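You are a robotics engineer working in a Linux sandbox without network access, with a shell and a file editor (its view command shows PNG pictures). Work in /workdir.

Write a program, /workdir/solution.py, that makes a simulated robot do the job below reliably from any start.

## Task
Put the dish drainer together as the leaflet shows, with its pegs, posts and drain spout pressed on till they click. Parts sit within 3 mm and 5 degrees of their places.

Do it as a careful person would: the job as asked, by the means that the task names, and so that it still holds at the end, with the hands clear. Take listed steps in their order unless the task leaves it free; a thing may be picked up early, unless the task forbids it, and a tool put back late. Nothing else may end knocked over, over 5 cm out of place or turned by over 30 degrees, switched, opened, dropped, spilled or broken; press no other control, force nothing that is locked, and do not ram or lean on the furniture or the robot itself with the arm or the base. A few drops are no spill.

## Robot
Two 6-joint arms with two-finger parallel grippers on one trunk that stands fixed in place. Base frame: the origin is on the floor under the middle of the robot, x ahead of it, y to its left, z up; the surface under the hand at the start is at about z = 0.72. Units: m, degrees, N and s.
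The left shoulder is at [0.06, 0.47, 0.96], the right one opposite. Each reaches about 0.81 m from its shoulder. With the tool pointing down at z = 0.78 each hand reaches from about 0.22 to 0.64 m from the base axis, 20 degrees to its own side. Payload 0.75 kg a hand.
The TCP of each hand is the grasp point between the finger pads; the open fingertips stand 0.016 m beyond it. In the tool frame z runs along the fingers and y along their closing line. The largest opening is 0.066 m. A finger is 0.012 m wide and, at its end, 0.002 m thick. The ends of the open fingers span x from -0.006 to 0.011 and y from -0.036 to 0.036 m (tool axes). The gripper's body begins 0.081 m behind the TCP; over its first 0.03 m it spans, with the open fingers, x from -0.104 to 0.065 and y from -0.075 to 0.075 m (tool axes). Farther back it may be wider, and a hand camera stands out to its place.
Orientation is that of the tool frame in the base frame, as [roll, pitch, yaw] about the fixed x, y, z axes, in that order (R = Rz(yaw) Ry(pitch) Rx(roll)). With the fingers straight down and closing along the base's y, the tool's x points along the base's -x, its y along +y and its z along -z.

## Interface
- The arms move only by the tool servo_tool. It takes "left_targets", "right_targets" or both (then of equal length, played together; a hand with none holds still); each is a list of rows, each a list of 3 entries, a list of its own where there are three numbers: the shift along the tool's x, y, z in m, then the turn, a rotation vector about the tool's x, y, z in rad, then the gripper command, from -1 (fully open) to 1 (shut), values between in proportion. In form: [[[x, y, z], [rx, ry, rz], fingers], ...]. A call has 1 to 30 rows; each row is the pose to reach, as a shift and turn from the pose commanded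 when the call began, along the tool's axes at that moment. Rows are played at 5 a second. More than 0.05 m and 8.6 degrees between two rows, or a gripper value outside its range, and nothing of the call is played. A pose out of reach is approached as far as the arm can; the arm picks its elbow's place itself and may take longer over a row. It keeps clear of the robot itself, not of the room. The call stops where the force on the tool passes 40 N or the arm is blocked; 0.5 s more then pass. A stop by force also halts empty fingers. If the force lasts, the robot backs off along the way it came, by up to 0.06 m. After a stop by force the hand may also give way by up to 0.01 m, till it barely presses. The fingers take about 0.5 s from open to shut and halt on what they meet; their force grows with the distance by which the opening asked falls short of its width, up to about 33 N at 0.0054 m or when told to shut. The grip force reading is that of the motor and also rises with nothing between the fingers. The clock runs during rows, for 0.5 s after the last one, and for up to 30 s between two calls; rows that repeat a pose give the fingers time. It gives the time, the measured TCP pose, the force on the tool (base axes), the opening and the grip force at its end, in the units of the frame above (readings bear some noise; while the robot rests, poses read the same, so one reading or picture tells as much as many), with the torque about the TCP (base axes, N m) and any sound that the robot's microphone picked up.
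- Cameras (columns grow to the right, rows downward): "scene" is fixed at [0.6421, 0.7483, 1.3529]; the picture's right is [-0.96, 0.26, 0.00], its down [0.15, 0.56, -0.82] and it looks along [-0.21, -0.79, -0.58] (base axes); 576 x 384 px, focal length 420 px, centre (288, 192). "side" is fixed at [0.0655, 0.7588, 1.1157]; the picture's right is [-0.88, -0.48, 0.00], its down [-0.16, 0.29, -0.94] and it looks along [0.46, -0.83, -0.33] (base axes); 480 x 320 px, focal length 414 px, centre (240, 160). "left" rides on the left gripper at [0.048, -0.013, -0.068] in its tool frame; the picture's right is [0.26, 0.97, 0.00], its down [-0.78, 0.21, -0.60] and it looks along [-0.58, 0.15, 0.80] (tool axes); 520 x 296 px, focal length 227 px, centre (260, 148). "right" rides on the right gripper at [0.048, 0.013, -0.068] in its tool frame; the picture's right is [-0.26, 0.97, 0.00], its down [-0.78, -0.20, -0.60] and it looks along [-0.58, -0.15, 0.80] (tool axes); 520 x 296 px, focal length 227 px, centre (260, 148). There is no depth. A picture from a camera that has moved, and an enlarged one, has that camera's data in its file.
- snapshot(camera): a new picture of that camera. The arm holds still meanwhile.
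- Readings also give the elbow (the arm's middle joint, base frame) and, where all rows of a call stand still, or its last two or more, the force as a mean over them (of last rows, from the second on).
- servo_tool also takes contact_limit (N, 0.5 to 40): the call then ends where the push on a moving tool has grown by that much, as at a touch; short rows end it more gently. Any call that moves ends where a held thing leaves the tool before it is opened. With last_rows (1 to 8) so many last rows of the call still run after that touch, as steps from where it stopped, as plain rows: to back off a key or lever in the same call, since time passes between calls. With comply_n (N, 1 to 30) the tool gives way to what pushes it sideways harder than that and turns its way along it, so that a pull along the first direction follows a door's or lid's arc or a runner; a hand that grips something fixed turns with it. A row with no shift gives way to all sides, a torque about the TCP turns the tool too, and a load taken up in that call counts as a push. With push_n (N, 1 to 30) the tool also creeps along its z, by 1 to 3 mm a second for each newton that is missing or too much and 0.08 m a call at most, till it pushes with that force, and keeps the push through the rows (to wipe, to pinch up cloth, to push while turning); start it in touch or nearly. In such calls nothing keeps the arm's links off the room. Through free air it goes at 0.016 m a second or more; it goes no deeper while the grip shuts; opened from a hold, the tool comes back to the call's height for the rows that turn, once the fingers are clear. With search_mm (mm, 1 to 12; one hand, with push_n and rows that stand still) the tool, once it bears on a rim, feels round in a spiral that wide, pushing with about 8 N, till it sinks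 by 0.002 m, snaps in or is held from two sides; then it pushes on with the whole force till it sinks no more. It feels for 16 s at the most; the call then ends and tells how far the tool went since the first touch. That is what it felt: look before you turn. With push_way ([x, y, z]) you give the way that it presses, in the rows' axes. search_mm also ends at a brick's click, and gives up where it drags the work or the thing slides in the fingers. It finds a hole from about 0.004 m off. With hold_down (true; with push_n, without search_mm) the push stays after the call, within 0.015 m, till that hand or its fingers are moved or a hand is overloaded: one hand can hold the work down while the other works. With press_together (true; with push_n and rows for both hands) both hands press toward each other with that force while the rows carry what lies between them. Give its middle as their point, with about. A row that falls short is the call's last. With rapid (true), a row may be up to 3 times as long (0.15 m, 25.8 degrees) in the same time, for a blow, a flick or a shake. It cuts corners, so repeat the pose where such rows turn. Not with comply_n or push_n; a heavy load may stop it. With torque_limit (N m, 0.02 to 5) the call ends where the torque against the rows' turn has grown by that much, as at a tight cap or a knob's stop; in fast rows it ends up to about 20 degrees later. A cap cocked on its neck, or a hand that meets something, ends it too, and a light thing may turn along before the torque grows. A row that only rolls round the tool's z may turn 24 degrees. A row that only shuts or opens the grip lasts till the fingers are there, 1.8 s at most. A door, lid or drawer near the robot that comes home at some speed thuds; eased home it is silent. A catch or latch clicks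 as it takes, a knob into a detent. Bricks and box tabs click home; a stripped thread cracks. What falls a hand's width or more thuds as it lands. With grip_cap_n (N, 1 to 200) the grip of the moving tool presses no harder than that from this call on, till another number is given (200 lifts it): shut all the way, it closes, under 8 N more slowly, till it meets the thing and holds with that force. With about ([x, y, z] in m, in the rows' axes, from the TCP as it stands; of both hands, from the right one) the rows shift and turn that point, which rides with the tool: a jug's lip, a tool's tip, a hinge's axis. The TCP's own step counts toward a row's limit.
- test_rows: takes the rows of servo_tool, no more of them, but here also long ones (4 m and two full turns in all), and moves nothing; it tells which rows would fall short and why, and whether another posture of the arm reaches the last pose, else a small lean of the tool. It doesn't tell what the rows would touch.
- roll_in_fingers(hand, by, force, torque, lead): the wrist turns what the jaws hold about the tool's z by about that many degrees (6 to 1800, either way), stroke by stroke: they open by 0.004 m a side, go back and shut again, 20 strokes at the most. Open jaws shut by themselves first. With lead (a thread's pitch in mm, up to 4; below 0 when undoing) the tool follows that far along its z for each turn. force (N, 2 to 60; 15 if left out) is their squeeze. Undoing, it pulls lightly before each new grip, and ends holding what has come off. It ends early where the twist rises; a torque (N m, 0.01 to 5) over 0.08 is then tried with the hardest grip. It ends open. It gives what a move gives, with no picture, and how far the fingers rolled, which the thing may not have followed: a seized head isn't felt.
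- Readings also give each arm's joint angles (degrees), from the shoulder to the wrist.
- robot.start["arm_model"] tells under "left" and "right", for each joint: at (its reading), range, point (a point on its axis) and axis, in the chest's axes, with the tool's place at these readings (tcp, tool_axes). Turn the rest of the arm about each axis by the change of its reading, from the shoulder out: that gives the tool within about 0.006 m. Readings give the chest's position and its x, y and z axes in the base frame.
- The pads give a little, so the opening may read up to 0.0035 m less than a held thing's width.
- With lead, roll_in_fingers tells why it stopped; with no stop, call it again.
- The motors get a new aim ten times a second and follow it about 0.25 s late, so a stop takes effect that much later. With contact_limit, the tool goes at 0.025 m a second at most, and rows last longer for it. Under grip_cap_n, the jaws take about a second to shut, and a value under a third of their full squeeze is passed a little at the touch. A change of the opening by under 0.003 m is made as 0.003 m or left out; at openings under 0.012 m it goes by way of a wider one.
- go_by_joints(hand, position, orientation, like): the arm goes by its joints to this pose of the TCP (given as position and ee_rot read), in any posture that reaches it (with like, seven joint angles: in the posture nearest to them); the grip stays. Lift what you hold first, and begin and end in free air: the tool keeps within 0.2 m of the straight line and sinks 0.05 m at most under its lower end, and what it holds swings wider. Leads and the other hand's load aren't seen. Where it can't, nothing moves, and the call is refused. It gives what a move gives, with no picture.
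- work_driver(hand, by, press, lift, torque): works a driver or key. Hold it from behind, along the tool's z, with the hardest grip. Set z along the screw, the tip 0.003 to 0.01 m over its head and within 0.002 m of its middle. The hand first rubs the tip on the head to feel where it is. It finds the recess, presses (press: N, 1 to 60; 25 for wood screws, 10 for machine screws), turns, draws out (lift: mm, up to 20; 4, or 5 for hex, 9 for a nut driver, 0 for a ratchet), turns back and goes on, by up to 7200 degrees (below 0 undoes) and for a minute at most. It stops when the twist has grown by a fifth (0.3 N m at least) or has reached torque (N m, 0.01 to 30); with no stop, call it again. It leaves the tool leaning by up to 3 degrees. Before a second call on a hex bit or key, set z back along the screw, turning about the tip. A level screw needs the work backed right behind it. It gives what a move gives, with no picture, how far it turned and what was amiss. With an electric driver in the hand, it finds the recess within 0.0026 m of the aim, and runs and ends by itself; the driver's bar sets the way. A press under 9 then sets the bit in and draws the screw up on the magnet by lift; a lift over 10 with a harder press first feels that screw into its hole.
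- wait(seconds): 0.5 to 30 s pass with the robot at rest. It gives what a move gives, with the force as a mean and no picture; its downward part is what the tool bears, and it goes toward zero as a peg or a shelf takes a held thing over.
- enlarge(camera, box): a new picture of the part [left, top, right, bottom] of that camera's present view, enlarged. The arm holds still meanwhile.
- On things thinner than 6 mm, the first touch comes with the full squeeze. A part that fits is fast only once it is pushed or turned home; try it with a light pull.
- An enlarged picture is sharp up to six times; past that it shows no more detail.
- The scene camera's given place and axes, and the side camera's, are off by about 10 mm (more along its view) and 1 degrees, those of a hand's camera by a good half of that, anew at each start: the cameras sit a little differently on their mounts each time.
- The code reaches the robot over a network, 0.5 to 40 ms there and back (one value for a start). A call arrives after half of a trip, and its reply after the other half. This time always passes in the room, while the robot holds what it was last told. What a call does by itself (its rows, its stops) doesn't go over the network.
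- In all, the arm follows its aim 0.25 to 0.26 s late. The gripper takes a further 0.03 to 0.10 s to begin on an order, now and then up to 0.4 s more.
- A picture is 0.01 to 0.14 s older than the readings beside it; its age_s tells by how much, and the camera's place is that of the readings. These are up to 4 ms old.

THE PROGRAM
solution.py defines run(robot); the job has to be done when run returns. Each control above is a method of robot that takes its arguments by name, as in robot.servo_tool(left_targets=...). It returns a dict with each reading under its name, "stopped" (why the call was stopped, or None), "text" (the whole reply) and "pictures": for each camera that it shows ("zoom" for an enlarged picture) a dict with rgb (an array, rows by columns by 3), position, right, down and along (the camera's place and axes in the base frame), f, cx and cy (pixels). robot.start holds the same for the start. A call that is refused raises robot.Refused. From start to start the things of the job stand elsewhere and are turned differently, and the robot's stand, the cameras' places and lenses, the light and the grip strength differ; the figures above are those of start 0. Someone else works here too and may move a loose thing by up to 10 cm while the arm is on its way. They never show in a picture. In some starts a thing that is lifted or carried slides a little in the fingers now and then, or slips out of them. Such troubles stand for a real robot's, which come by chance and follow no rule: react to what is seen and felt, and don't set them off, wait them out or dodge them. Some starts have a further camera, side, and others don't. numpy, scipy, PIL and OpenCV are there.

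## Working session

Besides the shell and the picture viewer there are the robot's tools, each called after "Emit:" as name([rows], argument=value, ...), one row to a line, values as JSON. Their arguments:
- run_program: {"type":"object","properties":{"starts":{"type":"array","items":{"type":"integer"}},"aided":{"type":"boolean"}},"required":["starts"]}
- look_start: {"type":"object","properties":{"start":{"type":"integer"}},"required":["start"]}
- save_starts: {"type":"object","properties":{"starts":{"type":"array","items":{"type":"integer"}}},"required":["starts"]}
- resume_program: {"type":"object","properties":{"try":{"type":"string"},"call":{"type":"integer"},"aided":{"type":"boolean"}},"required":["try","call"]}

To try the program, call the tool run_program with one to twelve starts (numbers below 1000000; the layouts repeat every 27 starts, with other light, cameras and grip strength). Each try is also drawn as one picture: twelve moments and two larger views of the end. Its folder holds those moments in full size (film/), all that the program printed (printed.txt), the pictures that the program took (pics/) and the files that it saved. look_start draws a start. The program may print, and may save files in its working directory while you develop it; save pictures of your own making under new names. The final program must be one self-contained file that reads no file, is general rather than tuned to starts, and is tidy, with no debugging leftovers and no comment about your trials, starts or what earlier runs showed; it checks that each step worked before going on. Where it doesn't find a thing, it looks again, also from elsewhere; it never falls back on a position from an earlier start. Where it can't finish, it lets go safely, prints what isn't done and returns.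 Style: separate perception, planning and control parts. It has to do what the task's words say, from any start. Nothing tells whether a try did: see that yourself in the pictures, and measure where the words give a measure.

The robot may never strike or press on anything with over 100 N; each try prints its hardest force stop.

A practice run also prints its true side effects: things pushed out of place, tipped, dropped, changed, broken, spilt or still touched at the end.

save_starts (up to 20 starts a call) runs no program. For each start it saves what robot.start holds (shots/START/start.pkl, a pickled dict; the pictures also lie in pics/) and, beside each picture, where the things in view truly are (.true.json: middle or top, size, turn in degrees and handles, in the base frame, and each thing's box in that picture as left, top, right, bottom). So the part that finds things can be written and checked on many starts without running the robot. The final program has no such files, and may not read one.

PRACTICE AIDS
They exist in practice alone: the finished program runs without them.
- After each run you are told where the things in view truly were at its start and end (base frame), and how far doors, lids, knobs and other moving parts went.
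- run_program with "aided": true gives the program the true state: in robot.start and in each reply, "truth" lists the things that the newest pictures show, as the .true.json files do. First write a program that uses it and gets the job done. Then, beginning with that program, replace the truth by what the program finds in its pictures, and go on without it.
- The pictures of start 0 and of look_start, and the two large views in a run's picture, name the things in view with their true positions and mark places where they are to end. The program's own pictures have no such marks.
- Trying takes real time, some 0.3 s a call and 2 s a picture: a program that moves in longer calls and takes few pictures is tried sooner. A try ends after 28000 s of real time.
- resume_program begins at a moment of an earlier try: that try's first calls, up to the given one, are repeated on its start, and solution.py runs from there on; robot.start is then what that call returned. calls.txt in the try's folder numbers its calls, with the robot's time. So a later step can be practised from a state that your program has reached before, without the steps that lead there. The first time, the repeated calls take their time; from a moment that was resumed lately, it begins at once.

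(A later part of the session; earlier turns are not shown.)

```bash
cd /workdir && wc -l src/*.py && cat src/m_control.py
```

```text
   110 src/a_geom.py
    48 src/b_arm.py
   146 src/c_shape.py
   220 src/d_models.py
   130 src/e_belief.py
   181 src/f_vision.py
   128 src/fa_find.py
   256 src/g_scene.py
    77 src/j_parts.py
   339 src/k_plan.py
   114 src/m_control.py
   335 src/n_skill.py
   288 src/p_task.py
  2372 total


# =============================================================================
# Control, 1: driving an arm whose joints sag and stick.
# =============================================================================

FRICTION = np.array([0.26, 0.68, 0.33, 0.08, 0.08, 0.18]) * DEG
EMPTY = 1 * MM
STIFFNESS = np.array([100, 280, 220, 40, 100, 20])
JOINT_ENDS = np.array([[-174, -103, 12, -174, 2, -174], [174, 69.7, 177, 174, 125, 174]]) * DEG


class Driver:
    """Moves one arm. A joint stays put while its command leads it by 'sag', give or take 'band'."""

    def __init__(self, scene, arm, team):
        self.scene, self.arm, self.team = scene, arm, team
        self.command, self.anchored = arm.angles, False
        self.sag, self.band = np.zeros(6), FRICTION
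        self.opening = WIDEST

    def anchor(self):
        """Rows count from the pose last commanded, so this commands a known one. A stop unsettles it for both arms."""
        tool = SHOULDERS[self.arm.side] @ tool_pose(self.arm.angles + self.sag)
        self.command, self.anchored = self.arm.angles + self.sag, True
        self.scene.move("go_by_joints", hand=self.arm.side, position=tool[:3, 3].tolist(), like=self.arm.joint_readings,
                        orientation=Rotation.from_matrix(tool[:3, :3]).as_euler("xyz", True).tolist())

    def play(self, commands):
        def in_rows(a, b):
            step = between(tool_pose(a), tool_pose(b))
            lengths = norm(step[:3]) / (45 * MM), norm(step[3:]) / (8 * DEG), np.abs(b - a)[:3].max() / (4 * DEG)
            return np.linspace(a, b, int(max(lengths)) + 2)[1:]

        commands = np.vstack([in_rows(a, b) for a, b in zip([self.command, *commands], commands)])
        if np.abs(np.diff([self.command, *commands], axis=0)[-2:, :3]).max() > 1.5 * DEG:
            commands = np.r_[commands, commands[-1:], commands[-1:]]  # Time to come to rest.
        for first in range(0, len(commands), 30):
            batch = commands[first:first + 30]
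            steps = inv(tool_pose(self.command)) @ np.array([tool_pose(angles) for angles in batch])
            fingers = float(np.clip(1 - 2 * self.opening / WIDEST, -1, 1))
            rows = [[step[:3, 3].tolist(), rotvec(step).tolist(), fingers] for step in steps]
            reply = self.scene.move("servo_tool", **{self.arm.side + "_targets": rows})
            self.command = batch[-1]
            if reply["stopped"] or "out of reach" in reply["text"]:
                for driver in self.team.values() if reply["stopped"] else [self]:
                    driver.command, driver.anchored = driver.arm.angles, False
                raise Trouble(reply["stopped"] or f"the {self.arm.side} arm fell short")
            for arm in self.scene.arms:
                if arm.held and arm.width < EMPTY:
                    raise Trouble(f"the {arm.held.kind} slipped out")

    def follow(self, path, learning, load=0.0):
        """Leads the joints along a path. In free air, where they end teaches their sag and band."""
        path = np.vstack([self.arm.angles, path])
        if np.isnan(path).any():
            raise Trouble(f"out of the {self.arm.side} arm's reach")
        ways = np.tanh(np.diff(path, axis=0) / (0.06 * DEG))
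        commands = np.clip(path[1:] + self.sag + self.band * ways + load, *JOINT_ENDS)
        self.play(commands)
        expected = path[0]
        for command in commands - self.sag:
            expected = np.clip(expected, command - self.band, command + self.band)
        lag = expected - self.arm.angles
        way = np.tanh((expected + self.arm.angles - 2 * path[-2]) / (0.1 * DEG))
        self.sag = np.clip(self.sag + learning * lag, -4 * DEG, 4 * DEG)
        self.band = np.clip(self.band + min(learning, 0.12) * lag * way, 0.6 * FRICTION, 1.5 * FRICTION)

    def travel(self, corners):
        """Goes smoothly through a list of postures."""
        corners = np.vstack([self.arm.angles, corners])
        marks = np.r_[0, np.cumsum(np.linalg.norm(np.diff(corners, axis=0) / (3, 3, 4, 5.5, 5.5, 6.5), axis=1) / DEG)]
        count = int(marks[-1] * 1.25 + 3.5)
        paces = np.cumsum(np.minimum(np.minimum(np.arange(count) + 1, count - np.arange(count) - 0.5), 3))
        self.follow(np.array([np.interp(paces / paces[-1] * marks[-1], marks, column) for column in corners.T]).T, 0.7)
        if not self.anchored:
            self.anchor()

    def slide(self, goal, pace=10 * MM, learning=0.4):
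        """Moves the tool along a straight line."""
        start = self.arm.tool.pose
        step = between(start, goal)
        count = int(max(norm(step[:3]) / pace, norm(step[3:]) / (3 * DEG))) + 1
        shares = np.r_[(np.arange(count) + 0.7) / count, 1]
        self.follow(self.arm.angles_for(np.array([nudged(start, step * share) for share in shares])), learning)

    def steer(self, goal, learning=0.3):
        self.follow(self.arm.angles_for(goal), learning)

    def bear(self, goal, force, point):
        """Holds a pose while pushing at a point with a force."""
        levers = jacobian(self.arm.angles + self.arm.joints.offsets, apply(inv(self.arm.base.pose), point))[:3]
        self.follow(self.arm.angles_for(goal), 0, force @ levers / STIFFNESS)

    def settle(self, goal, tolerance, tries):
        for _ in range(tries):
            if norm(between(self.arm.tool.pose, goal)[:3]) < tolerance:
                return
            self.steer(goal)

    def creep(self, goal, pace):
        """Moves along a straight line in steps, each of which makes up for the errors of the last."""
        start = self.arm.tool.pose
        step = between(start, goal)
        count = int(norm(step[:3]) / pace) + 1
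        for k in range(count):
            self.steer(nudged(start, step * (k + 1) / count), 0.2)

    def grip(self, opening, relax=True):
        """Sets the fingers, while the joints stop pressing or else are left just as they are."""
        self.opening = min(opening, WIDEST)
        self.play([self.arm.angles + self.sag if relax else self.command] * 3)
```

```bash
cd /workdir && cat src/n_skill.py
```

```text
# =============================================================================
# Control, 2: taking a part, passing it on and setting it into its seat.
# =============================================================================

PINCH = pose(FINGERTIP[:3] - 7 * MM * Z)
SLACKS_IN_HAND = spread((0.5, 0.1, 0.5), (1, 1.5, 1)), spread((3, 0.5, 3), (3, 6, 3))
SLACKS_ON_TABLE = spread(0.2, 0.05) * LEVEL, spread(4, 2) * LEVEL
SLACKS_LYING = spread(0.3, 0.5), spread(3, 5)
SLACKS_IN_SEAT = spread(0.3, 0.6), spread(1.5, 5)


class Hands:
    def __init__(self, scene, planner):
        self.scene, self.planner, self.drivers = scene, planner, {}
        for arm in scene.arms:
            self.drivers[arm] = Driver(scene, arm, self.drivers)
            self.drivers[arm].anchor()

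    def holder(self, part):
        return next(arm for arm in self.scene.arms if arm.held is part)

    def go(self, arm, posture):
        if np.isnan(posture).any():
            raise Trouble(f"out of the {arm.side} arm's reach")
        other = self.scene.other(arm)
        for clearance in (14, 14, 9, 4):
            if route := self.planner.route(arm, posture, clearance):
                return self.drivers[arm].travel(route)
            if not other.held and (retreat := self.planner.route(other, self.planner.rest(other), clearance)):
                self.drivers[other].travel(retreat)
        raise Trouble(f"no free way for the {arm.side} arm")

    def rest(self, arm):
        if norm(arm.angles - self.planner.rest(arm)) > 10 * DEG:
            self.go(arm, self.planner.rest(arm))

    def make_room(self, arm, tool):
        other = self.scene.other(arm)
        hand = self.planner.moving_solids(arm, arm.angles_for(tool))
        if not other.held and hand.gap(solids_of(other.body), 0.08) < 0.08:
            self.rest(other)

    def watch(self, arm, points, busy=(), **wishes):
        posture = self.planner.viewpoint(arm, points, busy, **wishes)
        if posture is None:
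            self.rest(arm)
        else:
            self.go(arm, posture)

    def glance(self, part, points=None, names=None):
        """Follows a part that may have given way in the hand. Tells whether it was seen there."""
        pictures = self.scene.pictures(part.points() if points is None else points, names)
        return self.scene.follow(part, pictures, SLACKS_IN_HAND, self.holder(part).tool.pose @ PINCH)

    def review(self, part, points=None, names=None):
        """Finds out how the part sits in the hand, even if it has slid far."""
        if self.glance(part, points, names):
            return
        scene, pinch = self.scene, self.holder(part).tool.pose @ PINCH
        before, pivot = inv(pinch) @ part.pose, (inv(part.pose) @ pinch)[:3, 3]
        near = scattered(np.tile(before, (GUESSES // 3, 1, 1)), pivot, spread((7, 1, 7), (8, 30, 8)))
        found = any(scene.find(part, guesses, FREE, scene.pictures(swarm(part, guesses)))
                    for guesses in (pinch @ near, pinch @ pinched(part.shape, before)))
        if not found and not self.glance(part, names=[self.holder(part).side]):
            raise Trouble(f"the {part.kind} isn't to be made out in the hand")

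    def confirm(self, thing, names=None):
        """Looks whether a thing is still where it was."""
        if any(arm.held is thing for arm in self.scene.arms):
            return self.review(thing, names=names)
        slacks, pivot = SLACKS_IN_SEAT, thing.pose
        if thing.parent is self.scene.table:
            slacks, pivot = SLACKS_ON_TABLE if thing.pose[2, 2] > 0.999 else SLACKS_LYING, pose(thing.middle)
        if not self.scene.follow(thing, self.scene.pictures(thing.points(), names), slacks, pivot):
            if names:
                return self.confirm(thing)
            self.scene.lose(thing)
            raise Trouble(f"the {thing.kind} isn't where it was")

    def stoop(self, hold, tool):
        """Brings the fingertips right down onto the table, to get enough of a flat thing between them."""
        height = finger_solids(hold.width).moved(tool).wire[:, 2].min() - self.scene.table.pose[2, 3]
        self.drivers[hold.arm].grip(hold.width + 5 * MM, relax=False)
        self.drivers[hold.arm].settle(shifted(tool, -Z * min(height + 1 * MM, 5 * MM)), 1 * MM, tries=3)
        say(f"stoop {height/MM:.1f} -> {(finger_solids(hold.width).moved(hold.arm.tool.pose).wire[:, 2].min() - self.scene.table.pose[2, 3])/MM:.1f}", hold.arm, self.scene.first("tray"))

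    def grasp(self, thing, hold):
        arm, driver = hold.arm, self.drivers[hold.arm]
        self.make_room(arm, thing.pose @ hold.grasp)
        driver.opening = opening_for(hold.width)
        self.go(arm, arm.angles_for(backed(thing.pose @ hold.grasp, hold.width)))
        if isinstance(thing.parent, Thing):
            self.confirm(thing.parent)
        self.confirm(thing)
        driver.slide(backed(thing.pose @ hold.grasp, hold.width, 0.65))
        driver.settle(backed(thing.pose @ hold.grasp, hold.width, 0.65), 2 * MM, tries=3)
        self.confirm(thing, [arm.side])
        driver.slide(thing.pose @ hold.grasp, 7 * MM)
        driver.settle(thing.pose @ hold.grasp, 1.2 * MM, tries=5)
        low = thing.kind == "rail" and thing.parent is self.scene.table
        if low:
            self.stoop(hold, thing.pose @ hold.grasp)
        driver.grip(0.0, relax=not low)
        if not max(hold.width - 5 * MM, EMPTY) < arm.width < hold.width + 4 * MM:
            if thing.parent is self.scene.table and thing.kind in SIDES_UP:
                self.scene.lose(thing)
            raise Trouble(f"the fingers missed the {thing.kind}")

    def take(self, part, hold):
        """Grasps a part, which brings it midway between the fingers."""
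        self.grasp(part, hold)
        part.taken_at = part.middle
        pinch, aimed = hold.arm.tool.pose @ PINCH, part.pose @ hold.grasp @ PINCH
        closing = pinch[:3, 1]
        centred = shifted(part.pose, closing * (closing @ (pinch - aimed)[:3, 3]))
        self.scene.attach(part, hold.arm.tool, centred, spread((1.5, 0.4, 1.5), (2, 3, 2)), pinch)
        if part.kind == "rail":  # Grasped askew, it may turn flat against the pads.
            self.scene.belief.loosen(part, np.r_[0, 0, 0, X * hold.grasp[2, 1] * 0.7], part.pose @ pose(part.shape.middle))

    def lift(self, part):
        arm = self.holder(part)
        self.drivers[arm].creep(shifted(arm.tool.pose, Z * 20 * MM), 6 * MM)
        self.drivers[arm].slide(shifted(arm.tool.pose, Z * (LIFT - 20 * MM)))
        self.review(part)

    def carry(self, part, target):
        arm = self.holder(part)
        self.make_room(arm, target @ inv(part.local))
        self.go(arm, arm.angles_for(target @ inv(part.local)))

    def let_go(self, arm, onto=None):
        """Opens little by little, so that a part settles between the fingers, and backs away."""
        driver, width = self.drivers[arm], arm.width
        if arm.held:
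            for gap in (3.3 * MM, 6.6 * MM):
                driver.grip(width + gap, relax=False)
            self.scene.attach(arm.held, onto or self.scene.table, arm.held.pose, spread(1, 2))
        driver.grip(opening_for(width))
        driver.slide(backed(arm.tool.pose, width), 7 * MM)

    def hand_over(self, part, plan):
        giver = self.holder(part)
        self.carry(part, plan.meeting)
        self.review(part)
        self.check_hold(part, plan.first)
        self.take(part, plan.second)
        self.let_go(giver)
        self.review(part)

    def check_hold(self, part, hold):
        step = between(hold.grasp, inv(part.local))
        if norm(step[:3]) > 7 * MM or norm(step[3:]) > 10 * DEG:
            raise Trouble(f"the {part.kind} has slid in the fingers")

    def recover(self):
        """Notes what has slipped out, and frees the hands that are shut on anything but their own part."""
        for arm, driver in self.drivers.items():
            with contextlib.suppress(Trouble):
                driver.grip(driver.opening)
            if arm.held and arm.width < EMPTY:
                self.scene.lose(arm.held)
        for arm, driver in self.drivers.items():
            with contextlib.suppress(Trouble):
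                if bool(arm.held) == bool(driver.opening):
                    self.let_go(arm)

    def lay_down(self, part, target):
        arm = self.holder(part)
        self.carry(part, shifted(target, Z * LIFT))
        with contextlib.suppress(Trouble):
            self.review(part)
        self.drivers[arm].slide(shifted(target, Z * 8 * MM) @ inv(part.local))
        self.drivers[arm].creep(target @ inv(part.local), 2.5 * MM)
        self.let_go(arm)
        self.confirm(part)

    def drag(self, thing, hold, shift):
        """Slides a thing over the table, in steps short enough to follow it."""
        self.grasp(thing, hold)
        driver, start = self.drivers[hold.arm], hold.arm.tool.pose
        for share in np.linspace(0, 1, 10):
            driver.bear(shifted(start, share * shift), 4 * unit(shift), start[:3, 3])
            self.confirm(thing)
        driver.steer(hold.arm.tool.pose, 0)
        self.let_go(hold.arm)


class Fitting:
    """Setting one held part into its seat."""

    def __init__(self, hands, part, base, seat):
        self.hands, self.scene, self.part, self.base, self.seat = hands, hands.scene, part, base, seat
        self.kind, self.arm = KINDS[part.kind], hands.holder(part)
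        self.driver, self.hold = hands.drivers[self.arm], Hold(self.arm, inv(part.local), self.arm.width)
        self.clicks_before, self.pressed = self.scene.clicks, False

    def home(self, height=0.0):
        return self.base.pose @ self.seat @ pose(Z * height)

    def goal(self, height):
        return self.home(height) @ inv(self.part.local)

    def offsets(self):
        return apply(inv(self.home()) @ self.part.pose, self.kind.tips) - self.kind.tips

    def height(self):
        return self.offsets()[:, 2].mean()

    def astray(self):
        return np.linalg.norm(self.offsets()[:, :2], axis=1).max()

    def mouth_points(self):
        return np.vstack([apply(self.home(self.kind.mouth + height * MM), self.kind.tips) for height in (-10, 0, 20)])

    def entered(self):
        return self.kind.entered(inv(self.home()) @ self.part.pose)

    def clicked(self):
        return self.scene.clicks > self.clicks_before

    def glance(self, points=None, names=None):
        self.scene.belief.loosen(self.base, spread((0.2, 0.2, 0), (0, 0, 0.05)))
        self.hands.glance(self.part, points, names)

    def approach(self):
        arm, mouth = self.arm, self.kind.mouth
        postures = [arm.angles_for(tool) for tool in (self.goal(mouth + HOVER), self.goal(0), self.goal(mouth))]
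        self.hands.watch(self.scene.other(arm), self.mouth_points(), postures)
        self.hands.go(arm, postures[0])
        self.hands.confirm(self.scene.first("tray"))
        self.hands.review(self.part, np.r_[self.part.points(), self.mouth_points()])
        self.hands.check_hold(self.part, self.hold)
        self.driver.slide(self.goal(mouth + 6 * MM))

    def enter(self):
        """Pecks at the mouth, each time allowing for the last misses: the arm strays by more than the part's play."""
        mouth, aim = self.kind.mouth, np.zeros(3)
        for _ in range(15):
            self.hands.review(self.part, self.mouth_points())
            for height in (4, 3, 2.5, 2, 2):
                if self.astray() < 0.9 * MM and mouth + 0.5 * MM < self.height() < mouth + 4.5 * MM:
                    break
                self.driver.steer(self.goal(mouth + height * MM))
                say("aim", self.arm, self.part, self.home())
            for depth in (1, 3, 6):
                self.driver.steer(shifted(self.goal(mouth - depth * MM), aim), 0)
                say("peck", self.arm, self.part, self.home())
                if self.height() < mouth - 2.5 * MM or self.astray() > 1.6 * MM:
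                    break
            self.glance(self.mouth_points())
            say("seen", self.arm, self.part, self.home())
            if self.entered():
                return
            aim = np.clip(aim - 0.5 * self.home()[:3, :2] @ self.offsets()[:, :2].mean(0), -2 * MM, 2 * MM)
            self.driver.steer(self.goal(mouth + 3 * MM))
            self.hands.check_hold(self.part, self.hold)
        raise Trouble(f"the {self.part.kind} doesn't go in")

    def push(self, force, ahead=0.0):
        self.driver.bear(self.goal(self.height() - ahead), -force * self.home()[:3, 2], self.part.pose[:3, 3])

    def sink(self):
        force = 0
        while force < 6 and self.height() > 0.4 * MM:
            before = self.height()
            self.push(force, min(before, max(3 * MM, before / 6)))
            force = force + 2 if self.height() > before - 0.5 * MM else max(force - 1, 0)
            say(f"sink {force}", self.arm, self.part, self.home())
        self.glance()
        say("sunk", self.arm, self.part, self.home())

    def follow_push(self, level):
        """Under a push the tray may slide on the table and the fingers along the part. Tells how far those did."""
        before, belief = self.part.local, self.scene.belief
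        belief.loosen(self.base, spread((3, 3, 0), (0, 0, 1)) * level)
        belief.loosen(self.part, spread((0, 0, 1.5), 0))
        self.part.correct(np.r_[Z * max(-self.height(), 0) * (not level), 0, 0, 0])
        self.glance(names=None if level else SHOULDERS)
        return (inv(before) @ self.part.local)[2, 3]

    def press(self):
        """Presses till the part clicks. The other hand holds the tray against a level push."""
        axis, helper = self.home()[:3, 2], self.hands.drivers[self.scene.other(self.arm)]
        level = axis[2] < 0.5
        if level:
            hold = self.hands.planner.hold(helper.arm, self.base)
            if not hold:
                raise Trouble("the tray can't be held")
            self.push(0)
            self.hands.grasp(self.base, hold)
        stay = helper.arm.tool.pose

        def bear(force):
            if level:
                helper.bear(stay, max(force - 4, 0) * axis - min(force, 6) * Z, stay[:3, 3])
            self.push(force)

        force, slid = 5, 0
        while not self.clicked() and force < 45 and norm(self.arm.force) < 34 and slid < 8 * MM:
            force += 3.5
            bear(force)
            slid += self.follow_push(level)
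            say(f"press {force} {slid/MM:.1f} {helper.arm.force}", self.arm, self.part, self.home())
        self.pressed = True
        if level:
            for force in np.linspace(force, 0, 5)[1:]:
                bear(force)
            self.hands.let_go(helper.arm)
            self.scene.belief.loosen(self.base, spread((3, 3, 0), (0, 0, 1)))
            self.glance(self.base.points())

    def withdraw(self):
        out = self.kind.mouth + HOVER - self.height()
        if out > 0 and self.astray() < 15 * MM:
            self.driver.creep(shifted(self.arm.tool.pose, self.home()[:3, 2] * out), 5 * MM)

    def run(self):
        """A part that has entered is never pulled back: it may bind and take the light tray along."""
        try:
            if not self.entered():
                self.approach()
                self.enter()
            self.sink()
            if self.kind.clicks:
                self.press()
            self.push(0)
            if self.part.kind == "hoop":  # Let go under any strain, it tips over on its small feet.
                self.driver.settle(self.goal(1.2 * MM), 0.7 * MM, tries=4)
        except Trouble as trouble:
            if not self.entered():
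                self.withdraw()
                raise
            print(f"Letting go of the {self.part.kind} in its seat: {trouble}")
        self.hands.let_go(self.arm, self.base)
        self.hands.recover()
```

```bash
cd /workdir && cat src/p_task.py; grep -n "clicks" src/*.py
```

```text
# =============================================================================
# Control, 3: looking round the table, and the job step by step.
# =============================================================================

LOOKOUTS = [(spot, 0.2, steep) for steep in (65, 45)
            for spot in ((0.47, 0), (0.42, 0.34), (0.5, -0.34), (0.7, 0), (0.28, -0.15), (0.28, 0.15), (0.66, 0.42),
                         (0.66, -0.42), (0.32, 0.55), (0.32, -0.55))]
OVER_LEAFLET, OVER_PARTS = 0.31, 0.18


def guesses_for(thing, centre, radius, anyhow):
    """Sets of poses in which to look for a thing in a patch, the likeliest first, each with its freedom."""
    loose = thing.kind in SIDES_UP
    if anyhow and norm((thing.middle - centre)[:2]) < radius:
        near = scattered(np.tile(thing.pose, (GUESSES // 3, 1, 1)), thing.shape.middle, spread(10, 10) * (FREE if loose else LEVEL))
        yield (np.r_[near, tumbled(thing.shape, near, centre[2], (0, 15))], FREE) if loose else (near, LEVEL)
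    lying = strewn(rests_of(thing)[:None if anyhow else 1], centre, radius)
    yield lying, LEVEL
    for tips in ((4, 15), (30, 90)) if anyhow and loose else ():
        yield tumbled(thing.shape, lying, centre[2], tips), FREE


class Lookout:
    def __init__(self, hands):
        self.hands, self.scene = hands, hands.scene
        self.given_up = []

    def face(self, points, steep, lines):
        """Turns the free hands' cameras on some points, along other lines of sight than those listed so far."""
        middle, height = points.mean(0), OVER_LEAFLET if self.scene.first("leaflet") in self.scene.missing else OVER_PARTS
        for arm in sorted(self.scene.arms, key=lambda arm: norm(arm.base.pose[:3, 3] - middle)):
            with contextlib.suppress(Trouble):
                if arm.held:
                    self.hands.rest(arm)
                else:
                    self.hands.watch(arm, points, steep=steep * DEG, shun=lines, height=height)
                    lines.append(middle - arm.camera.pose[:3, 3])

    def photograph(self, spot, radius, steep):
        """The centre of a patch of the table, and pictures of it."""
        centre = np.r_[spot[:2], self.scene.table.pose[2, 3]]
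        patch = np.mgrid[-1:1:7j, -1:1:7j, 1:3:2j].reshape(3, -1).T * (radius, radius, 0.02)
        self.face(centre + 0.7 * patch, steep, [])
        pictures = self.scene.pictures(centre + 1.3 * patch)
        self.scene.fit(pictures, 0.03)
        return centre, pictures

    def take_bearings(self):
        """Finds the tray with any one camera. Looking at it from several sides then brings them all into line."""
        scene, tray, lines = self.scene, self.scene.first("tray"), []
        for spot, radius, steep in LOOKOUTS:
            centre, pictures = self.photograph(spot, radius, steep)
            if any(scene.find(tray, strewn(rests_of(tray), centre, radius), LEVEL, [picture]) for picture in pictures):
                break
        else:
            raise Trouble("the tray isn't to be found")
        useful = set(SHOULDERS)
        for steep in (None, 40, 75, 50):
            if steep:
                self.face(tray.points()[::20], steep, lines)
            useful.update(name for name in scene.cameras if scene.align(name, tray))
        scene.cameras = {name: camera for name, camera in scene.cameras.items() if name in useful}

    def wanted(self):
        return [thing for thing in self.scene.kit if thing in self.scene.missing and thing not in self.given_up]

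    def scan(self, spot, radius, steep, anyhow):
        """Searches a patch of the table for what is missing: standing as usual, or else lying anyhow."""
        centre, pictures = self.photograph(spot, radius, steep)
        absent = []
        for thing in self.wanted():
            if thing.kind not in absent and not any(self.scene.find(thing, *guesses, pictures)
                                                    for guesses in guesses_for(thing, centre, radius, anyhow)):
                absent.append(thing.kind)

    def survey(self):
        self.take_bearings()
        for view in LOOKOUTS:
            if self.wanted():
                self.scan(*view, anyhow=False)

    def seek(self):
        """Looks for lost things: near where they were, from several sides, and then everywhere."""
        spots = [thing.middle for thing in self.wanted() if thing.local[:2, 3].any()]
        spots += [thing.taken_at for thing in self.wanted() if thing.taken_at is not None]
        views = [(spot, radius, steep) for radius, steep in ((0.11, 65), (0.2, 65), (0.07, 40), (0.11, 80)) for spot in spots]
        for view in views + LOOKOUTS:
            if self.wanted():
                self.scan(*view, anyhow=True)
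        self.given_up += self.wanted()

    def check(self):
        """Makes sure that nothing has been moved meanwhile."""
        scene = self.scene
        matches = scene.fit(scene.pictures(np.vstack([thing.points()[::5] for thing in scene.things])), 0.03)
        for thing in scene.things:
            family = scene.family(thing)
            merit = support(matches, family)
            doubted = thing.parent is scene.table if merit is None else merit < CONVINCING
            if doubted and family[-1].kind in KINDS and thing in scene.things:
                with contextlib.suppress(Trouble):
                    self.look_closer(thing)
        self.seek()

    def look_closer(self, thing):
        for arm in self.scene.arms:
            if arm.held is thing:
                around = apply(arm.tool.pose, 0.06 * np.r_[np.eye(3), -np.eye(3)] + 0.02 * Z)
                self.hands.watch(self.scene.other(arm), around, shun=[DICE.normal(size=3)])
        self.hands.confirm(thing)


class Place:
    """A seat that the leaflet shows."""

    def __init__(self, scene, kind, base, seat):
        self.scene, self.kind, self.base, self.seat = scene, kind, scene.first(base), seat
        self.tries, self.presses, self.clicked = 0, 0, False

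    @property
    def home(self):
        return self.base.pose @ self.seat

    def offset(self, part):
        return inv(KINDS[self.kind].nearest(self.home, part.pose)) @ part.pose

    @property
    def part(self):
        """The part that has entered this seat, if any."""
        return next((thing for thing in self.scene.things
                     if thing.kind == self.kind and KINDS[self.kind].entered(self.offset(thing))), None)

    def claim(self):
        """A part that was lost from sight and has turned up in this seat rides with the base again."""
        if (part := self.part) and part.parent is self.scene.table and self.base in self.scene.things:
            self.scene.attach(part, self.base, part.pose, spread(0.5, 1))

    def done(self):
        """Whether a part sits well; after several tries, whether it is within the job's bounds at all.
        A click may go unheard, so a part that stays home after two full presses counts as fast, too."""
        if not (part := self.part) or part.parent is not self.base:
            return False
        if KINDS[self.kind].clicks and (self.clicked or self.presses < 2):
            return self.clicked
        offset, share = self.offset(part), 0.72 if self.tries < 6 else 0.9
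        shift = norm(apply(offset, part.shape.middle) - part.shape.middle)
        turn = angle_between(offset[:3, 2], Z) if len(KINDS[self.kind].turns) > 4 else norm(rotvec(offset))
        return shift < share * 3 * MM and turn < share * 5 * DEG


class Job:
    MOST_TRIES = 10

    def __init__(self, robot):
        self.scene = Scene(robot)
        self.planner = Planner(self.scene)
        self.hands = Hands(self.scene, self.planner)
        self.lookout = Lookout(self.hands)
        self.places = [Place(self.scene, kind, base, seat) for kind, base, seats in STEPS for seat in seats]

    def held(self):
        return [arm.held for arm in self.scene.arms if arm.held]

    def spares(self, kind):
        used = [place.part for place in self.places]
        return [thing for thing in self.scene.things if thing.kind == kind and thing not in used]

    def goal(self, place):
        """The home, the way to it and the arms that may do it: for a level push the other one holds the tray."""
        axis = place.home[:3, 2]
        placers = [arm for arm in self.scene.arms if axis[2] > 0.5 or self.planner.hold(self.scene.other(arm), place.base)]
        return place.home, axis * (KINDS[place.kind].mouth + HOVER), placers

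    def fetch(self, part, plan, goal):
        """Gets the part into the hand that is to put it. Gives the pose to put it in."""
        for _ in range(4):
            passed = part in self.held()
            if passed and not plan.second:
                return plan.seat
            if passed:
                self.hands.hand_over(part, plan)
                plan = plan._replace(first=plan.second, second=None)
            else:
                self.hands.take(part, plan.first)
                self.hands.lift(part)
            revised = self.planner.plan(part, *goal, bearable=math.inf if passed else BEARABLE)
            plan = revised if revised.first else plan
            self.hands.check_hold(part, plan.first)
        raise Trouble(f"the {part.kind} doesn't come to lie right in the hand")

    def move_aside(self, part, *onward):
        """Lays a part on the table where it can go on from. Tells whether there is such a place."""
        plan = self.planner.stopover(part, *onward)
        if plan.first:
            self.hands.lay_down(part, self.fetch(part, plan, (plan.seat, Z * LIFT, self.scene.arms)))
        return bool(plan.first)

    def rearrange(self, part, goal):
        """Moves a part that can't be brought home as things lie, or else the tray."""
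        if self.move_aside(part, *goal) or (self.held() and self.move_aside(part)):
            return
        if not (shift := goal and self.planner.tray_shift(part, *goal)):
            raise Trouble(f"there is no way to handle the {part.kind}")
        self.hands.drag(self.scene.first("tray"), *shift)

    def fill(self, place):
        goal, entered = self.goal(place), place.part
        afresh = place.tries % 4 == 0 and not entered
        if not entered:
            place.presses, place.clicked = 0, False
        if self.held() and (afresh or self.held()[0].kind != place.kind):
            return self.rearrange(self.held()[0], ())
        parts = [entered] if entered else self.held() or self.spares(place.kind)
        if not parts or place.base not in self.scene.things:
            if place.tries <= 2:
                self.lookout.given_up.clear()
            raise Trouble(f"the {place.base.kind if parts else place.kind} isn't to be found")
        part, plan = min(((part, self.planner.plan(part, *goal)) for part in parts),
                         key=lambda choice: choice[1].cost + norm(choice[0].middle - place.home[:3, 3]))
        if entered and not plan.first:
            raise Trouble(f"there is no room to set the {part.kind} right")
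        if not plan.first:
            return self.rearrange(part, goal)
        base = place.base.pose
        if entered and not self.held():
            self.hands.take(part, plan.first)
        target = KINDS[place.kind].nearest(goal[0], part.pose) if entered else self.fetch(part, plan, goal)
        fitting = Fitting(self.hands, part, place.base, inv(base) @ target)
        try:
            fitting.run()
        finally:
            place.clicked |= fitting.clicked()
            place.presses += fitting.pressed
        self.hands.confirm(part)

    def inspect(self):
        """Looks over the finished work from close by."""
        tray = self.scene.first("tray")
        for arm in self.scene.arms:
            self.hands.watch(arm, tray.points()[::20] + Z * 0.04, steep=45 * DEG, height=0.16)
        for thing in self.scene.family(tray):
            self.hands.confirm(thing)

    def next_place(self):
        """The first place that is empty, or whose part can be set right now."""
        for place in self.places:
            if not (part := place.part):
                return place if place.tries < self.MOST_TRIES else None
            if place.tries < 2 * self.MOST_TRIES and not place.done() and self.held() in ([], [part]):
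                return place

    def work(self):
        self.lookout.survey()
        for _ in range(self.MOST_TRIES * len(self.places)):
            try:
                self.lookout.check()
                for place in self.places:
                    place.claim()
                if not (place := self.next_place()):
                    return
                place.tries += 1
                self.fill(place)
                if all(place.done() for place in self.places):
                    self.inspect()
            except Trouble as trouble:
                print(f"Trying again: {trouble}")
                self.hands.recover()

    def finish(self):
        for part in self.held():
            with contextlib.suppress(Trouble):
                self.move_aside(part)
        for arm in self.scene.arms:
            with contextlib.suppress(Trouble):
                self.hands.rest(arm)
        left = [place.kind for place in self.places if not place.done()]
        print("Not done: " + ", ".join(left) if left else "The drainer is put together.")


def run(robot):
    job = Job(robot)
    try:
        job.work()
    except Trouble as trouble:
        print(f"Giving up: {trouble}")
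    job.finish()
src/a_geom.py:5:estimate. Control guides each part into its seat while the other hand watches, presses it on till it clicks where it
src/g_scene.py:90:        self.clicks = 0
src/g_scene.py:104:        self.clicks += len(re.findall("heard.*(?:snap|click)", reply["text"]))
src/j_parts.py:27:    tips: what has to find its way in (mm); clicks: whether it has to be pressed on."""
src/j_parts.py:29:    def __init__(self, turns, mouth, tips, clicks, *families):
src/j_parts.py:31:        self.mouth, self.tips, self.clicks = mouth * MM, np.array(tips) * MM, clicks
src/k_plan.py:120:        reserve = PRESSING * kind.clicks * home[2, 2]
src/n_skill.py:195:        self.clicks_before, self.pressed = self.scene.clicks, False
src/n_skill.py:219:        return self.scene.clicks > self.clicks_before
src/n_skill.py:282:        """Presses till the part clicks. The other hand holds the tray against a level push."""
src/n_skill.py:324:            if self.kind.clicks:
src/p_task.py:145:        if KINDS[self.kind].clicks and (self.clicked or self.presses < 2):
```

```bash
cd /workdir && cat src/g_scene.py | sed -n 1,140p; cat src/j_parts.py; cat build.sh; cat tmp/pl.py; cat tmp/an.sh
```

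```text
# =============================================================================
# Perception, 4: the arms as they truly stand, and looking at things.
# =============================================================================

TABLE_HEIGHT = 0.72
WIDEST = 0.066
LENSES = {"left": np.array([47.5, -12.6, -67.8]) * MM, "right": np.array([47.5, 12.6, -67.8]) * MM}
SLACK = spread(0.4, 0.1)
CONVINCING, DOUBTFUL = 0.55, 0.36


class Trouble(Exception):
    """A step did not work."""


def read_pose(reply, side):
    return pose(reply[side + "_position"], Rotation.from_euler("xyz", reply[side + "_ee_rot"], True).as_matrix())


def camera_pose(shot):
    u, _, v = np.linalg.svd(np.array([shot["right"], shot["down"], shot["along"]]).T)
    return pose(shot["position"], u @ v)


class Arm:
    """An arm's readings, and the chain of estimated errors that leads from them to its true pose."""

    def __init__(self, side, belief, start):
        self.side, self.belief = side, belief
        self.base = belief.track(Frame(SHOULDERS[side]), spread(6, 0.5))
        self.joints = belief.track(Joints(self.base), np.array([0.6, 0.6, 0.6, 2, 2, 2]) * DEG)
        self.tool = belief.track(Frame(pose(), self.joints), SLACK)
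        tool, camera = read_pose(start, side), camera_pose(start["pictures"][side])
        self.camera = belief.track(Frame(inv(tool) @ camera, self.tool), spread(5, 0.6))
        self.reading_bias = camera[:3, 3] - apply(tool, LENSES[side])
        self.fingers = [Thing(kind, pose(), self.tool) for kind in ("finger", "thumb")]
        self.limbs = [Thing(kind, pose(), self.base) for kind in ("upper arm", "forearm")]
        self.body = self.fingers + self.limbs + [Thing(side + " palm", pose(), self.tool)]
        self.held = None
        self.read(start)

    @property
    def angles(self):
        return self.joints.angles

    def read(self, reply):
        self.joint_readings = list(reply[self.side + "_joint angles"])
        self.camera_reading = apply(read_pose(reply, self.side), LENSES[self.side])
        angles = np.delete(self.joint_readings, 2) * DEG
        if self.side == "left":
            angles *= (-1, 1, 1, -1, 1, -1)
        # The tool's pose is told more finely than the joints are.
        tool, weights = tool_pose(angles), 1 / spread(0.04, 0.03)
        J = jacobian(angles, tool[:3, 3]) * weights[:, None]
        error = between(tool, inv(SHOULDERS[self.side]) @ read_pose(reply, self.side)) * weights
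        angles += np.linalg.solve(J.T @ J + np.eye(6) / (0.04 * DEG) ** 2, J.T @ error)

        keep = math.exp(-norm(angles - self.angles) / (25 * DEG))
        self.joints.read(angles)
        self.tool.local = nudged(pose(), keep * between(pose(), self.tool.local))
        self.belief.loosen(self.tool, SLACK * math.sqrt(1 - keep ** 2), keep=keep)
        self.width, self.force = reply[self.side + "_gripper_width"], np.array(reply[self.side + "_ft_force"])
        for finger, sign in zip(self.fingers, SIGNS):
            finger.local = pose(sign * Y * self.width / 2)
        links = link_frames(angles + self.joints.offsets)
        self.limbs[0].local, self.limbs[1].local = links[1], links[2]

    def angles_for(self, tools):
        return solve_joints(inv(self.base.pose) @ tools @ inv(self.tool.local)) - self.joints.offsets

    def tool_at(self, angles):
        return self.base.pose @ tool_pose(angles + self.joints.offsets) @ self.tool.local


class Scene:
    """All that is known of the robot and the things on the table."""

    def __init__(self, robot):
        self.robot, self.belief = robot, Belief()
        self.shots = robot.start["pictures"]
        self.table = self.belief.track(Frame(pose(Z * TABLE_HEIGHT)), spread((0, 0, 8), 0))
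        self.platform = Thing("platform", pose())
        self.arms = [Arm(side, self.belief, robot.start) for side in SHOULDERS]
        self.cameras = {arm.side: arm.camera for arm in self.arms}
        for name in ("scene", "side"):
            if name in self.shots:
                self.cameras[name] = self.belief.track(Frame(camera_pose(self.shots[name])), spread((12, 12, 20), 1.2))
        self.clicks = 0
        self.kit, self.missing = [], []
        for kind, load in KIT:
            self.missing.append(Thing(kind, pose(), self.table))
            self.kit += self.missing[-1:] + [Thing(part, place, self.missing[-1]) for part, place in load]
        for thing in self.kit:
            self.belief.track(thing, spread(0.6, 1))

    def call(self, control, **arguments):
        """Works one of the robot's controls, and listens meanwhile."""
        try:
            reply = getattr(self.robot, control)(**arguments)
        except self.robot.Refused as refusal:
            raise Trouble(str(refusal)) from refusal
        self.clicks += len(re.findall("heard.*(?:snap|click)", reply["text"]))
        return reply

    def move(self, control, **arguments):
        reply = self.call(control, **arguments)
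        for arm in self.arms:
            arm.read(reply)
        return reply

    @property
    def things(self):
        gone = [member for thing in self.missing for member in self.family(thing)]
        return [thing for thing in self.kit if thing not in gone]

    def first(self, kind):
        return next(thing for thing in self.kit if thing.kind == kind)

    def family(self, thing):
        """The thing and all that it carries."""
        return [thing] + [member for child in self.kit if child.parent is thing for member in self.family(child)]

    def other(self, arm):
        return self.arms[arm is self.arms[0]]

    def attach(self, thing, parent, T, sigmas, about=None):
        """From now on the thing rides with another frame, at about the pose T."""
        thing.parent, thing.local = parent, inv(parent.pose) @ T
        self.belief.track(thing, sigmas, pose(thing.middle) if about is None else about)
        for arm in self.arms:
            if parent is arm.tool or arm.held is thing:
                arm.held = thing if parent is arm.tool else None

    def obstacles(self, *spared):
        return [thing for thing in self.things if thing not in spared] + [self.platform]

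    def scenery(self, *spared):
        return self.obstacles(*spared) + [part for arm in self.arms for part in arm.body]


# =============================================================================
# Planning, 1: how each kind of part may be held, and where it belongs.
# =============================================================================

FINGERTIP = np.array([3 * MM, 0, 15.55 * MM, 1])
WRIST = np.array([0, 0, -HAND, 1])


def grasps(point, closing, width, cost=0.0, beyond=10, tilts=range(0, 360, 10)):
    """All ways to close along a line on a point (mm), with the fingertips so far beyond it."""
    return [(pose(np.multiply(point, MM), turn_onto(Y, closing) @ rot(Y * tilt * DEG))
             @ pose(beyond * MM * Z - FINGERTIP[:3]), width * MM, cost) for tilt in tilts]


def rail_grasps(underside, width, cost):
    """Across the rail anywhere along it, also askew, with the fingertips just clear of what it lies on."""
    for along, roll, tilt in itertools.product(range(-147, 148, 21), range(-25, 26, 5), range(-60, 61, 10)):
        height = max(4 - abs(roll) / 6, 1.2) + (width / 2 + 2.2) * abs(math.sin(roll * DEG)) + 4.5 * abs(math.sin(tilt * DEG))
        tips = underside @ pose((along * MM, 0, height * MM), rot(X * roll * DEG) @ rot(Y * (180 + tilt) * DEG))
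        yield tips @ pose(-FINGERTIP[:3]), width * MM, cost + (along / 70) ** 2 + (roll / 8) ** 2


class Kind:
    """turns: how many turns about its z look alike; mouth: how far from home it meets its seat (mm);
    tips: what has to find its way in (mm); clicks: whether it has to be pressed on."""

    def __init__(self, turns, mouth, tips, clicks, *families):
        self.turns = np.array([flat_pose(0, 0, 0, 2 * math.pi * k / turns) for k in range(turns)])
        self.mouth, self.tips, self.clicks = mouth * MM, np.array(tips) * MM, clicks
        self.grasps, self.widths, self.costs = map(np.array, zip(*itertools.chain(*families)))

    def nearest(self, home, T):
        """Of the poses that look like home, the one nearest to T."""
        return max(home @ self.turns, key=lambda turned: turned[:3, 0] @ T[:3, 0])

    def entered(self, offset):
        """Whether a part that stands so to its home has found its way in."""
        tips = apply(offset, self.tips) - self.tips
        return np.abs(tips[:, :2]).max() < 4 * MM and tips[:, 2].max() < self.mouth - 1.5 * MM and offset[2, 2] > 0.95


KINDS = {
    "tray": Kind(1, 0, [], False, *(grasps((NIPPLE[0] + aside, 158.4, 29), sign * Y, 2.6, abs(aside) / 10, 5)
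                                    for aside in (-15, 0, 15) for sign in SIGNS)),
    "hoop": Kind(2, 16.7, [(45, 0, 0), (-45, 0, 0)], False,
                 *(grasps((0, 0, 88), rot(X * roll * DEG) @ Y, 11.8, beyond=8) for roll in range(-90, 91, 10)),
                 *(grasps((0, 0, 88), rot(X * roll * DEG) @ Y, 11.8, 4, 3) for roll in (-90, -75, 75, 90)),
                 *(grasps((sign * 31, 0, 86.4), Y, 5.8, 4, 5) for sign in SIGNS),
                 *(grasps((sign * 45, 0, 55), closing, 5.8, 4, 6) for sign in SIGNS for closing in (X, Y))),
    "peg": Kind(24, 13.8, [(0, 0, 0)], True, grasps((0, 0, 88), Y, 15, 0.3), grasps((0, 0, 72), Y, 16),
                grasps((0, 0, 42), Y, 18, 0.3), *(grasps((0, 0, height), Y, 17, 4, 4.5) for height in (80, 55, 25))),
    "cup": Kind(2, 12.3, [(28, 28, 0), (-28, 28, 0), (28, -28, 0), (-28, -28, 0)], False,
                *(grasps(np.cross(Z, across) * aside + Z * height, across, 56, abs(aside) / 20 + abs(height - 58) / 40)
                  for across in (X, Y) for aside in (-13, 0, 13) for height in (62, 45, 25))),
    "divider": Kind(2, 68.5, [(0, 24, 0), (0, -24, 0)], False, grasps((0, 0, 84), X, 11.3, beyond=7),
                    grasps((0, 0, 83), Y, 26.8, 1, 3),
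                    *(grasps((0, aside, height), X, 3.7, 0.5, 7) for aside in (-14, 14) for height in (62, 44))),
    "spout": Kind(24, 13.6, [(0, 0, 0)], True, grasps((0, 0, 30), Y, 16.6, 0, 6), grasps((0, 0, 30), Y, 16.6, 1, 3),
                  grasps((0, 0, 41), Y, 16.6, 1, 6), grasps((0, 0, 8), Y, 20.7, 1, 6),
                  *(grasps((0, 0, 24.85), sign * Z, 49.7, 3, 4, [0]) for sign in SIGNS)),
    "post": Kind(24, 14.4, [(0, 0, 0)], True, grasps((0, 0, 80), Y, 8.2, 0, 6),
                 *(grasps((0, 0, height), Y, 16, 3) for height in (60, 45, 24))),
    "rail": Kind(2, 16.3, [(145, 0, 0), (-145, 0, 0)], False, rail_grasps(pose(), 19.6, 0),
                 rail_grasps(pose((0, -9.8 * MM, 6.25 * MM), turn_onto(Z, Y)), 12.5, 8)),
}


# The leaflet's steps: the kind of part, what it goes onto, and its seats there.
STEPS = (("hoop", "tray", [seat(0, y, TRAY_FLOOR) for y in HOOP_ROWS]),
         ("peg", "tray", [seat(x, y, 21) for x, y in PEG_STUDS]),
         ("cup", "tray", [seat(*CUP_FRAME[:2], TRAY_FLOOR)]),
         ("divider", "cup", [seat(0, 0, 3)]),
         ("spout", "tray", [pose(NIPPLE * MM, turn_onto(Z, -Y))]),
         ("post", "tray", [seat(x, y, 34.2) for x, y in CORNERS]),
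         ("rail", "tray", [seat(x, 0, 104.1, math.pi / 2) for x in (90, -90)]))
#!/bin/bash
# build.sh [experiment [python line]]  -> solution.py ; always refreshes tmp/lib.py
cd /workdir; export LC_ALL=C; cat src/*.py exp/dev.py > tmp/lib.py
if [ -n "$1" ]; then cat tmp/lib.py exp/$1.py > solution.py; echo "$2" >> solution.py; else cat src/*.py | grep -v '^ *say(' > solution.py; fi
python3 -m py_compile solution.py
import sys; sys.path.insert(0,'/workdir/tmp')
from lib import *
np.set_printoptions(precision=1,suppress=True,linewidth=200)
for p in pickle.load(open(f'/workdir/runs/{sys.argv[1]}/plays.pkl','rb')):
    if float(sys.argv[2])<p['t']<float(sys.argv[3]):
        S=SHOULDERS[p['side']]
        print(p['side'][0],p['t'],p['held'],len(p['c']),np.degrees(p['c'][-1]),np.degrees(p['q']),(S@tool_pose(p['q']))[:3,3]/MM,p['F'])
#!/bin/bash
# anomalies of a batch: an.sh 025
for d in /workdir/runs/$1_*; do echo "## $d  G $(grep -m1 -o ' G [0-9.]*' $d/log.txt) clicks $(grep -c 'heard: snap' $d/log.txt)"; /workdir/tmp/lg.sh $d ${2:-130} | grep -v "WAIT\|FOUND\|=====\|\] DONE\|heard: snap'\]\|\[0.[5-9][0-9]*, 0.[5-9][0-9]*\] True" | head -${3:-25}; done
```

```bash
cd /workdir && grep -n -i "spout" runs/045_start273/log.txt | cut -c1-260 | head -60; grep -n "heard" runs/045_start273/log.txt | cut -c1-200
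```

```text
24:[86s L1] no spout 0.14  12s
31:[114s L2] no spout 0.00 0.00 0.00  8s
33:[131s L3] FOUND spout 0.77(le.79 ri.78 sc.78 si.72 c1.00) [ 358 -354  731] yaw -109 up -0.06 12s
287:[908s L142] ===== spout 1 r tilt 7 roll -0 q [24, 27, 125, -11, 33, -41] at [2, 0, 30] -> r tilt 32 roll -30 q [55, 36, 110, -56, 38, 10]
307:[974s L152] follow spout [0.66, 0.7] True
317:[1000s L158] DONE spout [-0.34 -0.47  2.46] [-1.69 -1.9   0.24] 
157:   TEXT ['heard: snap']
182:   TEXT ['heard: snap']
203:   TEXT ['heard: snap']
312:   TEXT ['heard: snap']
314:   TEXT ['heard: pop']
315:   TEXT ['heard: snap']
316:   TEXT ['heard: pop']
337:   TEXT ['heard: snap']
357:   TEXT ['heard: snap']
385:   TEXT ['heard: snap']
406:   TEXT ['heard: snap']
```

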